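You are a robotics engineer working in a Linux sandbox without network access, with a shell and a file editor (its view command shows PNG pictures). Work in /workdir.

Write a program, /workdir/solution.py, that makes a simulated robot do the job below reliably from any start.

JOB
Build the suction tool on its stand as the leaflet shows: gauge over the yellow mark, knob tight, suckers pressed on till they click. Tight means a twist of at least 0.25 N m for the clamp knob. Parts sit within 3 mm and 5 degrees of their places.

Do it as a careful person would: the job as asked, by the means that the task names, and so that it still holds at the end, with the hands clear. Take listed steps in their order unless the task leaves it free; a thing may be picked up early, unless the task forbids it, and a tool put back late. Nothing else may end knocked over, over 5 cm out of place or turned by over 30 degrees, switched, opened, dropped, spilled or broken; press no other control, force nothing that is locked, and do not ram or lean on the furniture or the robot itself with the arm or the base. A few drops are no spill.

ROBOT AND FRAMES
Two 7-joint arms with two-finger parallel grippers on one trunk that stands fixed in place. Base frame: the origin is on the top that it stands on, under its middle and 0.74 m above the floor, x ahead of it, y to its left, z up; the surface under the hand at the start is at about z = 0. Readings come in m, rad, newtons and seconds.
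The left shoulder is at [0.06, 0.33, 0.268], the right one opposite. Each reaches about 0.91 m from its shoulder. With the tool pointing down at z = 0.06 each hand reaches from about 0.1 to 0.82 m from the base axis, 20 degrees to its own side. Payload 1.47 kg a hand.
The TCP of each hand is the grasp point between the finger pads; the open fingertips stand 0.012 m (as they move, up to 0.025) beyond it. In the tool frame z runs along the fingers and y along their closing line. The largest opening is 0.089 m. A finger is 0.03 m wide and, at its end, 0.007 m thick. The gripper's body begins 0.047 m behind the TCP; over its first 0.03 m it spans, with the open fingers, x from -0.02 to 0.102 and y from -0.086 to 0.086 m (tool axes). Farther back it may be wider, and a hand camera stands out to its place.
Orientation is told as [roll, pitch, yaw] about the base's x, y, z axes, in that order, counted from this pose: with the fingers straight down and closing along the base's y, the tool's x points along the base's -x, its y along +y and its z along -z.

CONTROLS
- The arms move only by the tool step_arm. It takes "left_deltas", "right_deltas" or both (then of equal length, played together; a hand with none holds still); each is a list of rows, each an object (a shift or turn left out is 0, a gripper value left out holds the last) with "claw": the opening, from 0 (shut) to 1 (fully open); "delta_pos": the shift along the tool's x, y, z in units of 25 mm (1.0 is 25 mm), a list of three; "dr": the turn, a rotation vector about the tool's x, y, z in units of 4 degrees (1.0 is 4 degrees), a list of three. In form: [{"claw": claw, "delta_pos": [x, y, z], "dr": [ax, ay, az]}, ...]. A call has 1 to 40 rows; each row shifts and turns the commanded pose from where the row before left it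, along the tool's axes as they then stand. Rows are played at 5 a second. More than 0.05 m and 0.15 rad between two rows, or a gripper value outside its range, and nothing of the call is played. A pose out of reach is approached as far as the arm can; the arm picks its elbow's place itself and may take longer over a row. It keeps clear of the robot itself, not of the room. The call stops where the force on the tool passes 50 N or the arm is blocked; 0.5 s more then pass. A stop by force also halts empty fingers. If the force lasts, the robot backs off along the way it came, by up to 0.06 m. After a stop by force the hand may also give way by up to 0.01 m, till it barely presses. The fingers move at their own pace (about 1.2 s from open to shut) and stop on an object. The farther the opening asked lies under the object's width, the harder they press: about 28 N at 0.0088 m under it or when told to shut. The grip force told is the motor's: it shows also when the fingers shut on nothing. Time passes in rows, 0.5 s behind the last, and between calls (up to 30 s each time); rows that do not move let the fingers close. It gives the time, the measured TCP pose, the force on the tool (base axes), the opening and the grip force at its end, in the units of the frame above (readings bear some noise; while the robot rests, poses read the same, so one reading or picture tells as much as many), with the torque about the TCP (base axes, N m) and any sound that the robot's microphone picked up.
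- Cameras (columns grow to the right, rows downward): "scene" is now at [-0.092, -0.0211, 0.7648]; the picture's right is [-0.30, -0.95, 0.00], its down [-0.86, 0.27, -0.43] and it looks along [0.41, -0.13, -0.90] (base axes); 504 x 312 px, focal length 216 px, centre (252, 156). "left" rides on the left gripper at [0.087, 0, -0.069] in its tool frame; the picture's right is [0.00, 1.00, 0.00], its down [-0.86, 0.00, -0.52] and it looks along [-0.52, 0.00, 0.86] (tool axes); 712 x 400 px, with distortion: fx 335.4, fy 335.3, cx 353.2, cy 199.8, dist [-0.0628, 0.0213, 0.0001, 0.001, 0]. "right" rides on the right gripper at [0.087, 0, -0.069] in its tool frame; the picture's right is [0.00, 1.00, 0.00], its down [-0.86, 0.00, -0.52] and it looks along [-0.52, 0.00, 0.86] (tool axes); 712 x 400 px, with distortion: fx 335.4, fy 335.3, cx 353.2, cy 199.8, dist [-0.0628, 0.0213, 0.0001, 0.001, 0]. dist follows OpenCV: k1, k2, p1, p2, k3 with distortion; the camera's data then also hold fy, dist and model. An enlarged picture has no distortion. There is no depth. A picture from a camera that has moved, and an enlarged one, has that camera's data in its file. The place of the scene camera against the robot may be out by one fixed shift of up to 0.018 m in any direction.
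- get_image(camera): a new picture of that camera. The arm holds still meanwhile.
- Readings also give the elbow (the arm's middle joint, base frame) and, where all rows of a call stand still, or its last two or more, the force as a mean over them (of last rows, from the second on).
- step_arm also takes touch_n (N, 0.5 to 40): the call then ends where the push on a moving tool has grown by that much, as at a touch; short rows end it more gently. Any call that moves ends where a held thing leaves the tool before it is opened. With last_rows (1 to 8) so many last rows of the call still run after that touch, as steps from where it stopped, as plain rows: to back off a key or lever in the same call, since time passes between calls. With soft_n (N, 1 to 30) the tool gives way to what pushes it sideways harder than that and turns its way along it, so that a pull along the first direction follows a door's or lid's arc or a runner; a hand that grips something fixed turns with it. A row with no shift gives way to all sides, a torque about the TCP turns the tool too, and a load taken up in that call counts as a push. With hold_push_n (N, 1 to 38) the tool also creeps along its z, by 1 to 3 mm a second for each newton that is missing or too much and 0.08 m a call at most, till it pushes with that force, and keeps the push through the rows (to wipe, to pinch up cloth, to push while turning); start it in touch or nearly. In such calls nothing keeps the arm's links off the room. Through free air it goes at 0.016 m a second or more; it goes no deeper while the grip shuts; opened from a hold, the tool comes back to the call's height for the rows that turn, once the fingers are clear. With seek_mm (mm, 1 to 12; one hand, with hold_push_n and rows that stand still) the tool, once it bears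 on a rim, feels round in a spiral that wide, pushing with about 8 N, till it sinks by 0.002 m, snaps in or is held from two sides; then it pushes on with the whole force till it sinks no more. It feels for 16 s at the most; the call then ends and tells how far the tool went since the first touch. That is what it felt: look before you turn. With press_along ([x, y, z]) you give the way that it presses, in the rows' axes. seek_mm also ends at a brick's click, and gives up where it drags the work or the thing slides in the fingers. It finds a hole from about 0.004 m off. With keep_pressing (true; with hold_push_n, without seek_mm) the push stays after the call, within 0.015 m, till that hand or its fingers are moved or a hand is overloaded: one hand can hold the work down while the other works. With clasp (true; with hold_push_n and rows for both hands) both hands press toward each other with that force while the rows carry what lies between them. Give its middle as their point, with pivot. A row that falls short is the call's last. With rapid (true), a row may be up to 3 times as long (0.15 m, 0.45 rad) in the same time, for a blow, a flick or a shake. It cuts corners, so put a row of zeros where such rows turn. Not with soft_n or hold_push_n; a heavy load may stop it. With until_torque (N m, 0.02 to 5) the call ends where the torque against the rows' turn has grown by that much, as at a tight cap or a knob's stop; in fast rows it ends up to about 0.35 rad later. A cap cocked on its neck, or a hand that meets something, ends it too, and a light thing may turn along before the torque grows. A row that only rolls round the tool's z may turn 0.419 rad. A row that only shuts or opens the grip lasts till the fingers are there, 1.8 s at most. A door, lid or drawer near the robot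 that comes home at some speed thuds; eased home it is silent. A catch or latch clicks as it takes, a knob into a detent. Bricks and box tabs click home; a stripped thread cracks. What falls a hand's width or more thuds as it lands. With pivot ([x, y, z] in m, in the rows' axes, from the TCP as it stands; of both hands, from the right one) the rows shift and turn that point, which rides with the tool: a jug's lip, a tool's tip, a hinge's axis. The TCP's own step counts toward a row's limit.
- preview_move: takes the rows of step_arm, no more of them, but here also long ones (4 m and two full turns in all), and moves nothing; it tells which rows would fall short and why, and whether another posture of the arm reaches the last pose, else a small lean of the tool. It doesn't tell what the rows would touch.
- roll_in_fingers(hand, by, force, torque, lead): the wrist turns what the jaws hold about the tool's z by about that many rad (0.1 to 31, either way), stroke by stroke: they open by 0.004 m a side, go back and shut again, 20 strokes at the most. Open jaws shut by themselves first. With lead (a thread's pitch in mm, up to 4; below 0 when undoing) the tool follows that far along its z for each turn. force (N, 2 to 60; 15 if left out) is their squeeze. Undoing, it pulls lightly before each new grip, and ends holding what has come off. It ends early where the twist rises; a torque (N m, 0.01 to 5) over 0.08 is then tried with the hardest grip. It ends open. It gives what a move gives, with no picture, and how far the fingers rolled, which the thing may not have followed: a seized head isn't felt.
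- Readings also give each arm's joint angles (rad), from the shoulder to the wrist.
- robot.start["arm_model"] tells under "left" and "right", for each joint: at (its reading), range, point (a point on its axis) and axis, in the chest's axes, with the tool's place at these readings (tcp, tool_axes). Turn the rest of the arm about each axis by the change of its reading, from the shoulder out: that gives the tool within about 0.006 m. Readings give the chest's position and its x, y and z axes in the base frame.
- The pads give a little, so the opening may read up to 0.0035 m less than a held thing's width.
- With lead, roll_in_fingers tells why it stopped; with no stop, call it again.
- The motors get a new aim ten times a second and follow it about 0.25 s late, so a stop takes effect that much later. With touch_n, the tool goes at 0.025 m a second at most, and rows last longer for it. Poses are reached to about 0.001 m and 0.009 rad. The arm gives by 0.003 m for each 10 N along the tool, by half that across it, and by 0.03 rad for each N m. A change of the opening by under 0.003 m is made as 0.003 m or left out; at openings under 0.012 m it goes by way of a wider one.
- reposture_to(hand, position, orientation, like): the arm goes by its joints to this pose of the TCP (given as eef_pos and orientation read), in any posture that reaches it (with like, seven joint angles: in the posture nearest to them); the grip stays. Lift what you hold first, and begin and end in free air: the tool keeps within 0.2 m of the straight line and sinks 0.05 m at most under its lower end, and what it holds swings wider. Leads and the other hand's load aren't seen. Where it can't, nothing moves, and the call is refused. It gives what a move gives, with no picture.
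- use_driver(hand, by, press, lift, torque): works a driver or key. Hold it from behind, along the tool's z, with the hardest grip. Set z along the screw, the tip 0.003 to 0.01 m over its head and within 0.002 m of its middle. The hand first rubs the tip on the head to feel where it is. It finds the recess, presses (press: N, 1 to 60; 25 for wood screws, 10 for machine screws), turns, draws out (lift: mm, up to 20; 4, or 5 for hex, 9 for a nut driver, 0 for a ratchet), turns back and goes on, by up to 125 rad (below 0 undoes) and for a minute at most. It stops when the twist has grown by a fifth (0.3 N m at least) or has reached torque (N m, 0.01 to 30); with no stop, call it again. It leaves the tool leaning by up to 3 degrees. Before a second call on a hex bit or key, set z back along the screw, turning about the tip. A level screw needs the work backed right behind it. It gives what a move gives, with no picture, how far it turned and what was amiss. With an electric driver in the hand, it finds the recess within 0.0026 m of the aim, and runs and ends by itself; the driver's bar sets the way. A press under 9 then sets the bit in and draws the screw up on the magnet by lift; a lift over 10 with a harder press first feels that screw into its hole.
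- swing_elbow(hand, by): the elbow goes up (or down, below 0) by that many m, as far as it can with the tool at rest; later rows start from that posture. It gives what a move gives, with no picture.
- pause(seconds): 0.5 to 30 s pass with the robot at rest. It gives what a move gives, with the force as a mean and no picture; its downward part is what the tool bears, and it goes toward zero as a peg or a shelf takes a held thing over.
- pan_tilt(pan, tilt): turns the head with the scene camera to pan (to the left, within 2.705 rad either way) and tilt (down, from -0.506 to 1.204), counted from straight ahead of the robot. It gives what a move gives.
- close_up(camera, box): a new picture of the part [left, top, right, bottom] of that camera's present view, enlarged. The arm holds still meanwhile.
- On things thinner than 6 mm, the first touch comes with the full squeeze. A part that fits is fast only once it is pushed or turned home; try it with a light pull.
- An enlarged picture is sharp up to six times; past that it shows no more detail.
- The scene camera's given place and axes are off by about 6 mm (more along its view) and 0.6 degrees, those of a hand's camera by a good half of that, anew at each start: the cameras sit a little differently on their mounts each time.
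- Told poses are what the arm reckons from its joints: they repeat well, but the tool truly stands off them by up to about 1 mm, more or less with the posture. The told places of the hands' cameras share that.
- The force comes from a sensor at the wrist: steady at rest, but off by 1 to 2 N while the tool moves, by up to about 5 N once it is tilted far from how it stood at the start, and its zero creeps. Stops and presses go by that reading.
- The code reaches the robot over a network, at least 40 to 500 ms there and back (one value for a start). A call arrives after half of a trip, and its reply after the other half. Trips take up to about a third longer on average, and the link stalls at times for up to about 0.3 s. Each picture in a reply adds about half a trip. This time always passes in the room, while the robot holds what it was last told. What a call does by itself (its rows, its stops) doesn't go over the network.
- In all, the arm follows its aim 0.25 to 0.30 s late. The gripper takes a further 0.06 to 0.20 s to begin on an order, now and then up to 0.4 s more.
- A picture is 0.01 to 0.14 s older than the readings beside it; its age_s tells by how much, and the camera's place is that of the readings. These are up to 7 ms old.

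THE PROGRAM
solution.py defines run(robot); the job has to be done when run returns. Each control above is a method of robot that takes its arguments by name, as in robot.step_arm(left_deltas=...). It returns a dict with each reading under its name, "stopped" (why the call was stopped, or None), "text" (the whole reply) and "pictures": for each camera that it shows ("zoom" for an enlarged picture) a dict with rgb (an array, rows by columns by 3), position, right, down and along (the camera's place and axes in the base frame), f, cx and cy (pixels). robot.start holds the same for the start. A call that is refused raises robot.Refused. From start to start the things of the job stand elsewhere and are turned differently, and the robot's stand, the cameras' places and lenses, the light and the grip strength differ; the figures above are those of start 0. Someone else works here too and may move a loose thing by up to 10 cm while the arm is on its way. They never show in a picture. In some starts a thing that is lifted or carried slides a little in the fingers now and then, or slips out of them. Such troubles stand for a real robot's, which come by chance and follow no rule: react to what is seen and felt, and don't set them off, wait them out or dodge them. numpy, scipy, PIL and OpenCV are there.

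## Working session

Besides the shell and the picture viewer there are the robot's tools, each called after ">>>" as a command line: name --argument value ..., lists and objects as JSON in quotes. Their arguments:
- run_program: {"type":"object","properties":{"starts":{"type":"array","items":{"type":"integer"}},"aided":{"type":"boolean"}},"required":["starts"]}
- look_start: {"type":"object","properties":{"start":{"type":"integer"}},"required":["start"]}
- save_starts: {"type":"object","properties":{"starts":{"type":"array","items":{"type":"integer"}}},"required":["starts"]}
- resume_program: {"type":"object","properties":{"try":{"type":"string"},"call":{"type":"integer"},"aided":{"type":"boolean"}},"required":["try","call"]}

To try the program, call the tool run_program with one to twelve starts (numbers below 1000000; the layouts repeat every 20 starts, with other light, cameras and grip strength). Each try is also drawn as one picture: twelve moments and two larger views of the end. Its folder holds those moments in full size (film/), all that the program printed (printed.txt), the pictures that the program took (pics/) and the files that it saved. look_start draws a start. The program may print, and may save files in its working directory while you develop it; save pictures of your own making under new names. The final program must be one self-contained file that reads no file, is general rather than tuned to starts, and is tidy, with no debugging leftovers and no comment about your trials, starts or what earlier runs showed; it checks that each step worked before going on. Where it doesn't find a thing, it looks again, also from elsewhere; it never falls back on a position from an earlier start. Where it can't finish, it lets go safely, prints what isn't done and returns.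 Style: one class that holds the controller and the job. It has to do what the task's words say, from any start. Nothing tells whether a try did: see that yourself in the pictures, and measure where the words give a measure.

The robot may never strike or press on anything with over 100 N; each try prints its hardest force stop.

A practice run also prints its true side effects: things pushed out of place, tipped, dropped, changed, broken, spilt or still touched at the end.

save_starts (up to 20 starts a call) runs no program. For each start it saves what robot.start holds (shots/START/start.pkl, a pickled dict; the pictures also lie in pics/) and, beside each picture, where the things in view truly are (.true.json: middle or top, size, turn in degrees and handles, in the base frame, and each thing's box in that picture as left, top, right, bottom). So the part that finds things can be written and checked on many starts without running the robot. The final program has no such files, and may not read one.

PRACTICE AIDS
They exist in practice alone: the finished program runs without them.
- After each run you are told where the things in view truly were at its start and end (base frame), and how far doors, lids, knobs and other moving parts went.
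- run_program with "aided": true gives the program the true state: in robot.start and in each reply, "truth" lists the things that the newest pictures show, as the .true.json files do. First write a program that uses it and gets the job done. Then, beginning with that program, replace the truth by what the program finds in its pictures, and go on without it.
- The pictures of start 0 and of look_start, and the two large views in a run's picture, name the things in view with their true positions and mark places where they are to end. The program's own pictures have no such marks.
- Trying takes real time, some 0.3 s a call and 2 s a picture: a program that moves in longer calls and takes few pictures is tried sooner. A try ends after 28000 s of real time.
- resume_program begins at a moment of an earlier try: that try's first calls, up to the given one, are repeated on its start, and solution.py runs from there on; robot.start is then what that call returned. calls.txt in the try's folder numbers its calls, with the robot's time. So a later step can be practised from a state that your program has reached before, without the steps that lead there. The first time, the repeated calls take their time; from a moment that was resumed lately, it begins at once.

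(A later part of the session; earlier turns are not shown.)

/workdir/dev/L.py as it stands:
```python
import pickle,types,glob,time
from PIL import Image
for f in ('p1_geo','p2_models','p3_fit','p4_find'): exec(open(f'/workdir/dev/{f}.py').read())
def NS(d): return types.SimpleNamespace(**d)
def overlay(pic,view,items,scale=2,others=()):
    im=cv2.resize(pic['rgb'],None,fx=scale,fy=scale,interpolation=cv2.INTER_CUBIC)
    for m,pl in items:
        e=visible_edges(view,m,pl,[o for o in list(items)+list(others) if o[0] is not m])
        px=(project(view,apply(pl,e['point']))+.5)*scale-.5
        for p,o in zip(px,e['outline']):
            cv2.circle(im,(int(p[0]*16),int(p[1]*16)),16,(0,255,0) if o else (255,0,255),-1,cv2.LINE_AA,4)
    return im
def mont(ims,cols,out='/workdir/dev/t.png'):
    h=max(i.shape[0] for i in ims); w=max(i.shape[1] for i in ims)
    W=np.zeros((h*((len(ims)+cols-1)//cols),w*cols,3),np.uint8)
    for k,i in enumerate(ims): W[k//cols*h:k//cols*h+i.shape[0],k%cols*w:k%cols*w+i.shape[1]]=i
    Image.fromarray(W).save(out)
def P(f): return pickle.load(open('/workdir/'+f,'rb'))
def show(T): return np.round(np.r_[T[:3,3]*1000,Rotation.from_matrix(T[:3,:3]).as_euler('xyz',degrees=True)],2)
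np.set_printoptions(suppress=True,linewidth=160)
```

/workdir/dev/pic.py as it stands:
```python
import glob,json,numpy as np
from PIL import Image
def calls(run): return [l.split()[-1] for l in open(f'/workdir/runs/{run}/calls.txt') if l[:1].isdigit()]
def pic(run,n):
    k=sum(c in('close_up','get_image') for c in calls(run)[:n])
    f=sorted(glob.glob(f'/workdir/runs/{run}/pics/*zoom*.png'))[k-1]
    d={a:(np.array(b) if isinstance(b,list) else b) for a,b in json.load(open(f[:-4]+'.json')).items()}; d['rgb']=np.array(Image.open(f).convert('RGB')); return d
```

```bash
cd /workdir && python3 dev/st.py 026 && for r in 026_start33 026_start35 026_start25; do echo "== $r"; grep -E 'note_parts|^!! work|next_move|heard|left the tool' runs/$r/log.txt | cut -c1-230 | tail -32; done
```

```text
026_start25 
  l-bl | t76 
  l-fr | t100 
  r-kn DOWN 
  r-kn | t122 R18 R15 R3! 
  r-su 0213/13.2 | t124 P142 <snap> P141 
  r-su 0215/12.3 | t130 S124 t124 <snap> P141 
  l-su 0215/12.2 | t131 S124 t124 P142 <snap> P141 !!no hand can get at the sucker 
  l-su 0215/12.7 DOWN 
  r-su 0215/12.0 | t130 S125 t125 P142 <snap> P141
026_start28 
  r-bl | t106 S74 t74~ 
  l-fr | t99 
  r-kn | t122 R17 R15 R4! 
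  r-su 0221/15.8 | t130 S124 t124 P142 <snap> P142 
  r-su 0221/15.4 | t131 S124 t124 <snap> P142 
  l-su 0221/15.8 | t130 S124 t124 P143 <snap> P142 
  r-su 0221/16.1 DOWN 
  r-su 0221/15.9 | t131 S125 t125 P143 <snap> P142
026_start29 
  l-bl | t105 S75 t75 
  r-fr !!the part is not between the fingers 
  l-fr | t99 
  l-kn | t122 R19 R15 R2! 
  r-su 0215/17.2 | t132 S124 t124 P143 <snap> P142 
  r-su 0215/17.0 | t129 S122 t122 P143 <snap> P142 
  r-su 0215/16.9 | t131 S125 t125 P143 P143 <snap> P142 
  r-su 0215/17.1 DOWN 
  r-su 0215/17.2 | t131 S124 t124 P143 <snap> P142
026_start30 
  r-bl | t75 
  r-fr | t123 S99 t99 
  r-kn | t121 R17 R15 R3! 
  r-su 0221/16.2 | t130 S124 t124 P143 P142 <snap> P141 
  r-su 0221/15.8 | t130 S124 t124 P142 <snap> P142 
  r-su 0221/15.7 | t131 S125 t125 <snap> P141 
  r-su 0221/15.3 DOWN 
  r-su 0221/15.7 | t124 <snap> P142
026_start31 
  l-bl DOWN 
  l-bl | t105 S75 t75 
  r-fr | t123 S99 t99 
  r-kn | t121 R17 R15 R3! 
  r-su 0216/15.4 | t132 S124 t124 P143 <snap> P142 
  r-su 0216/15.1 | t131 S124 t125 <snap> P142 
  r-su 0216/15.5 | t123 <snap> P142 
  r-su 0211/15.5 | t130 S124 t124 P143 <snap> P142
026_start32 
  l-bl | t83 S75 t75 
  r-fr <thud> !!the part is not between the fingers 
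  r-fr | t99 
  r-kn | t122 R18 R16 R2! 
  r-su 0219/15.2 | t131 S124 t124 P143 P143 <snap> P142 
  r-su 0219/15.5 | t131 S124 t124 P143 <snap> P142 
  r-su 0219/15.8 | t132 S124 t124 <snap> P142 
  r-su 0219/16.1 | t124 <snap> P142
026_start33 
  l-bl | t76 
  r-fr | t100 
  r-kn !!the knob is not where it was seen 
  r-kn | t122 R19 R15 R2! 
  r-su 0216/15.4 | t130 S124 t124 P143 <snap> P142 
  r-su 0212/14.8 | t124 <snap> P142 
  r-su 0216/15.5 | t130 S124 t124 <snap> P142 
  r-su 0216/15.2 <thud, thud> !!the part is not between the fingers !!no hand can get at the sucker !!no hand can get at the sucker !!no hand can get at the sucker !!no hand can get at the sucker !!no hand can get at the sucker !!no hand can get at the sucker !!no hand can get at the sucker !!no hand can get at the sucker !!no hand can get at the sucker !!no hand can get at the sucker !!no hand can get at the sucker
026_start34 
  l-bl | t81 S74 t74~ 
  l-fr | t100 
  r-kn | t122 R18 R15 R3! 
  r-su 0211/15.7 | t130 S124 t124 P143 P143 <snap> P142 
  r-su 0216/15.1 | t129 S123 t123 <snap> P142 
  r-su 0211/14.9 | t131 S124 t124 P143 P143 <snap> P142 
  r-su 0216/15.4 | t131 S125 t125 P143 <snap> P142
026_start35 
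  r-bl <thud> !!the part is not between the fingers
026_start36 
  l-bl | t76~ 
  l-fr !!the part is not between the fingers 
  r-fr !!the part is not between the fingers 
  r-fr !!the frame is not where it was seen 
  l-fr | t99 
  r-kn | t128 R18 R15 R3! 
  r-su 0221/16.5 | t132 S124 t124 P143 <snap> P142 
  r-su 0216/17.6 | t130 S124 t124 <snap> P142 
  r-su 0221/16.6 | t131 S124 t124 <snap> P142 
  r-su !!the sucker is not where it was seen 
  r-su 0221/16.4 DOWN 
  r-su 0216/17.9 | t130 S124 t124 P143 P143 <snap> P142
== 026_start33
!! next_move no hand can get at the sucker
!! work_on no hand can get at the sucker
<< note_parts  pic373 None  ODD sucker[0.397, -0.142, 0.022] tilt 86 cpu 2.0
<< note_parts  pic376 right  ODD sucker[0.397, -0.142, 0.022] tilt 86 cpu 0.0
<< note_parts  pic378 right su(387,-156,84) ODD sucker[0.397, -0.142, 0.022] tilt 86 cpu 1.7
!! next_move no hand can get at the sucker
!! work_on no hand can get at the sucker
<< note_parts  pic386 None  ODD sucker[0.397, -0.142, 0.022] tilt 86 cpu 2.0
<< note_parts  pic389 right  ODD sucker[0.397, -0.142, 0.022] tilt 86 cpu 0.0
<< note_parts  pic391 right su(388,-156,84) ODD sucker[0.397, -0.142, 0.022] tilt 86 cpu 1.8
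!! next_move no hand can get at the sucker
!! work_on no hand can get at the sucker
<< note_parts  pic399 None  ODD sucker[0.397, -0.142, 0.022] tilt 86 cpu 2.1
<< note_parts  pic402 right  ODD sucker[0.397, -0.142, 0.022] tilt 86 cpu 0.0
<< note_parts  pic404 right su(387,-156,84) ODD sucker[0.397, -0.142, 0.022] tilt 86 cpu 0.6
!! next_move no hand can get at the sucker
!! work_on no hand can get at the sucker
<< note_parts  pic412 None  ODD sucker[0.397, -0.142, 0.022] tilt 86 cpu 1.8
<< note_parts  pic415 right  ODD sucker[0.397, -0.142, 0.022] tilt 86 cpu 0.0
<< note_parts  pic417 right su(388,-156,84) ODD sucker[0.397, -0.142, 0.022] tilt 86 cpu 1.6
!! next_move no hand can get at the sucker
!! work_on no hand can get at the sucker
<< note_parts  pic425 None  ODD sucker[0.397, -0.142, 0.022] tilt 86 cpu 1.8
<< note_parts  pic428 right  ODD sucker[0.397, -0.142, 0.022] tilt 86 cpu 0.0
<< note_parts  pic430 right su(387,-156,84) ODD sucker[0.397, -0.142, 0.022] tilt 86 cpu 0.5
!! next_move no hand can get at the sucker
!! work_on no hand can get at the sucker
<< note_parts  pic438 None  ODD sucker[0.397, -0.142, 0.022] tilt 86 cpu 1.7
<< note_parts  pic441 right  ODD sucker[0.397, -0.142, 0.022] tilt 86 cpu 0.0
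<< note_parts  pic443 right su(388,-156,84) ODD sucker[0.397, -0.142, 0.022] tilt 86 cpu 0.5
!! next_move no hand can get at the sucker
!! work_on no hand can get at the sucker
== 026_start35
<< note_parts  pic48 None kn(107,-237,0) su(367,-71,0) su(140,-157,0) su(381,-289,0) bl(189,-33,0) su(275,-257,0) fr(180,152,0) cpu 10.2
<< next_move (right,block,[189.0 -32.6 25.6 -180.0 0.0 80.8],[0.0 0.0 25.6 180.0 0.0 -0.0],([289.8 -149.8 50.0 0.0 0.0 -179.7]))  cpu 0.1
   #62 step r t=135.0 n=31  [229.9 -81.4 137.2 0.1 0.3 -58.7] F=[-0.1, -0.1, 0.0] T=[0.01, 0.0, 0.0] w=0.036/1.7 q3,7=0.126,-1.213 stopped in row 16 (right hand): the held thing left the tool; the commanded pose is now th heard: t
!! work_on the part is not between the fingers
<< note_parts  pic67 right su(367,-70,0) kn(109,-237,0) su(141,-158,0) su(276,-257,0) su(382,-287,0) fr(180,152,0) cpu 199.3
<< note_parts  pic75 None kn(107,-237,0) su(367,-71,0) su(381,-289,0) su(140,-157,0) su(275,-257,0) fr(180,152,0) ODD  block[0.217, -0.078, 0.028] tilt 90 cpu 12.2
<< note_parts  pic78 right su(366,-70,0) su(275,-257,0) su(140,-158,0) kn(108,-237,0) su(381,-289,0) fr(180,152,0) ODD  block[0.217, -0.078, 0.028] tilt 90 cpu 87.1
<< note_parts  pic80 right su(275,-257,0) su(382,-288,0) su(140,-158,0) su(366,-70,0) kn(108,-237,0) fr(180,152,0) ODD  block[0.217, -0.078, 0.028] tilt 90 cpu 56.1
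<< note_parts  pic82 right su(275,-257,0) su(382,-288,0) su(366,-70,0) su(140,-158,0) kn(108,-237,0) fr(180,152,0) ODD  block[0.217, -0.078, 0.028] tilt 90 cpu 29.0
<< note_parts  pic90 None su(143,-158,0) su(370,-71,0) su(278,-258,0) su(385,-289,0) fr(183,152,0) kn(108,-237,0) ODD  block[0.217, -0.078, 0.028] tilt 90 cpu 11.9
<< note_parts  pic95 None kn(105,-235,0) su(272,-255,0) su(364,-69,0) su(138,-156,0) su(378,-287,0) fr(178,153,0) ODD  block[0.217, -0.078, 0.028] tilt 90 cpu 7.5
<< note_parts  pic100 None su(366,-70,0) su(380,-289,0) kn(105,-235,0) su(272,-255,0) su(138,-156,0) fr(178,153,0) ODD  block[0.217, -0.078, 0.028] tilt 90 cpu 2.2
<< note_parts  pic103 left su(366,-70,0) su(380,-289,0) kn(105,-235,0) su(272,-255,0) su(138,-156,0) fr(178,153,0) ODD  block[0.217, -0.078, 0.028] tilt 90 cpu 0.2
<< note_parts  pic105 left fr(181,149,0) su(366,-70,0) su(380,-289,0) kn(105,-235,0) su(272,-255,0) su(119,-180,72) ODD  block[0.217, -0.078, 0.028] tilt 90 cpu 31.8
<< note_parts  pic107 left su(368,-72,0) su(142,-162,0) kn(110,-240,0) fr(181,149,0) su(380,-289,0) su(272,-255,0) ODD  block[0.217, -0.078, 0.028] tilt 90 cpu 26.8
<< note_parts  pic113 right su(381,-287,0) su(139,-157,0) su(368,-72,0) kn(110,-240,0) fr(181,149,0) su(272,-255,0) ODD  block[0.217, -0.078, 0.028] tilt 90 cpu 0.6
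<< note_parts  pic115 right su(381,-286,0) kn(107,-237,0) su(274,-256,0) su(138,-156,0) su(368,-72,0) fr(181,149,0) ODD  block[0.217, -0.078, 0.028] tilt 90 cpu 1.7
<< note_parts  pic117 right su(381,-286,0) kn(107,-237,0) su(274,-256,0) su(138,-156,0) su(368,-72,0) fr(181,149,0) ODD  block[0.217, -0.078, 0.028] tilt 90 cpu 0.0
<< note_parts  pic120 right fr(181,150,0) su(381,-286,0) kn(107,-237,0) su(274,-256,0) su(138,-156,0) su(368,-72,0) ODD  block[0.217, -0.078, 0.028] tilt 90 cpu 0.8
== 026_start25
<< note_parts  pic48 None kn(388,-204,0) su(397,-7,0) su(450,-61,0) su(465,-288,0) su(267,-284,0) bl(123,-72,0) fr(258,29,0) cpu 8.9
<< next_move (left,block,[123.1 -71.8 25.6 180.0 0.0 -55.1],[0.0 -0.0 25.6 180.0 0.0 -0.0],([381.9 -113.6 50.0 0.0 0.0 -135.0]))  cpu 0.1
<< note_parts  pic81 None kn(387,-204,0) su(397,-7,0) su(465,-288,0) su(450,-61,0) su(267,-284,0) fr(258,29,0) cpu 5.3
<< next_move (left,frame,[258.4 29.5 25.4 180.0 0.0 -30.8],[0.0 0.0 25.4 180.0 0.0 -90.0],([381.9 -113.6 74.0 0.0 0.0 45.0]))  cpu 0.1
<< note_parts  pic112 None kn(387,-204,0) su(397,-7,0) su(465,-288,0) su(450,-61,0) su(267,-284,0) cpu 4.7
<< next_move (right,knob,[387.8 -211.8 29.6 180.0 27.7 -87.4],[7.2 0.0 29.6 -152.3 0.0 90.0],([383.4 -410.5 0.0 0.0 0.0 165.4]))  cpu 1.7
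<< note_parts  pic130 right kn(384,-409,0) su(463,-281,0) su(268,-279,0) su(397,-7,0) su(450,-61,0) cpu 3.4
<< next_move (right,knob,[384.1 -409.1 29.9 180.0 0.0 -1.9],[0.0 0.0 29.9 180.0 0.0 90.0],([381.1 -113.5 84.0 0.0 0.0 -44.6]))  cpu 0.2
<< note_parts  pic170 None su(397,-7,0) su(465,-288,0) su(450,-61,0) su(267,-284,0) cpu 2.4
<< next_move (right,sucker,[464.9 -287.6 34.7 180.0 0.0 -0.0],[0.0 0.0 34.7 180.0 0.0 180.0],([364.6 -48.1 88.0 0.0 0.0 -135.1]))  cpu 0.9
   #203 step r t=624.4 n=24 {'touch_n': 33} [364.1 -47.2 140.8 -0.3 -0.2 -135.0] F=[-0.1, -0.4, 1.5] T=[0.01, 0.06, 0.01] w=0.0/22.7 q3,7=0.187,-0.052 stopped in row 21 (right hand): the force on the tool changed by as much as was
<< note_parts  pic214 None su(397,-7,0) su(267,-284,0) su(475,-67,72) cpu 3.1
<< next_move (right,sucker,[267.0 -284.1 34.7 180.0 0.0 15.0],[0.0 0.0 34.7 180.0 0.0 180.0],([316.5 -96.0 88.0 0.0 0.0 -135.1]))  cpu 0.8
   #240 step r t=697.0 n=24 {'touch_n': 24} [316.6 -94.8 141.2 0.1 -0.4 -135.4] F=[0.6, -0.2, -0.2] T=[0.06, 0.08, 0.0] w=0.0/22.9 q3,7=0.089,-0.059 stopped in row 17 (right hand): the force on the tool changed by as much as was a
<< note_parts  pic251 None su(397,-7,0) su(475,-67,72) cpu 2.6
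<< next_move (left,sucker,[396.7 -6.5 34.7 -180.0 0.0 -150.0],[0.0 0.0 34.7 180.0 0.0 180.0],([447.9 -131.7 88.0 0.0 0.0 104.9]))  cpu 0.7
   #285 step l t=789.8 n=24 {'touch_n': 33} [447.9 -132.1 141.3 0.0 0.0 105.0] F=[-1.0, 0.6, 1.2] T=[0.0, -0.05, -0.02] w=0.0/21.8 q3,7=0.068,-0.412 stopped in row 24 (left hand): the force on the tool changed by as much as was as
<< note_parts  pic296 None su(475,-67,72) cpu 3.0
!! next_move no hand can get at the sucker
!! work_on no hand can get at the sucker
<< note_parts  pic301 None  cpu 2.9
<< note_parts  pic304 right su(447,-63,0) cpu 0.1
<< next_move (left,sucker,[450.2 -59.8 34.2 -180.0 -13.8 -135.0],[-4.3 0.0 34.1 -180.0 13.8 -180.0],([183.2 -115.0 0.0 0.0 0.0 105.4]))  cpu 3.7
<< note_parts  pic324 left su(183,-116,0) cpu 1.2
<< next_move (right,sucker,[183.0 -115.5 34.7 180.0 0.0 60.2],[-0.0 0.0 34.7 180.0 0.0 180.0],([399.7 -179.7 88.0 0.0 0.0 -150.1]))  cpu 0.3
   #361 step r t=972.8 n=24 {'touch_n': 33} [400.3 -178.6 141.0 -0.1 -0.1 -150.3] F=[0.1, -0.5, 1.5] T=[0.02, 0.17, 0.01] w=0.0/22.7 q3,7=0.061,-0.113 stopped in row 22 (right hand): the force on the tool changed by as much as was
```

```bash
cd /workdir && cat > /tmp/v.py <<'E'
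exec(open('/workdir/dev/L.py').read()); exec(open('/workdir/dev/pic.py').read())
ims=[pic('026_start33',n)['rgb'] for n in (378,391)]+[pic('026_start35',n)['rgb'] for n in (67,78)]
print([i.shape for i in ims])
mont([cv2.resize(i,(712,400)) for i in ims],2)
E
python3 /tmp/v.py; grep -n -B3 -A3 'thud' runs/026_start33/log.txt | cut -c1-300 | head -20
```

```text
[(398, 712, 3), (398, 712, 3), (398, 712, 3), (398, 712, 3)]
399-<< lift True  cpu 0.0
400->> set_down (right,sucker)
401->> carry (right,sucker)
402:   #295 step r t=725.2 n=39  [390.0 -361.7 193.9 0.3 -41.6 -127.3] F=[0.4, -0.6, 0.3] T=[0.11, 0.01, -0.1] w=0.0159/0.1 q3,7=0.182,-0.543 stopped in row 28 (right hand): the held thing left the tool; the commanded pose is now th heard: thud, thud
403-   #296 step r t=726.6 n=3  [389.9 -361.7 193.9 0.4 -41.6 -127.2] F=[0.3, -0.7, 0.3] T=[0.1, 0.01, -0.1] w=0.0159/0.1 q3,7=0.182,-0.543 
404-!! carry the part is not between the fingers
405-!! set_down the part is not between the fingers
```

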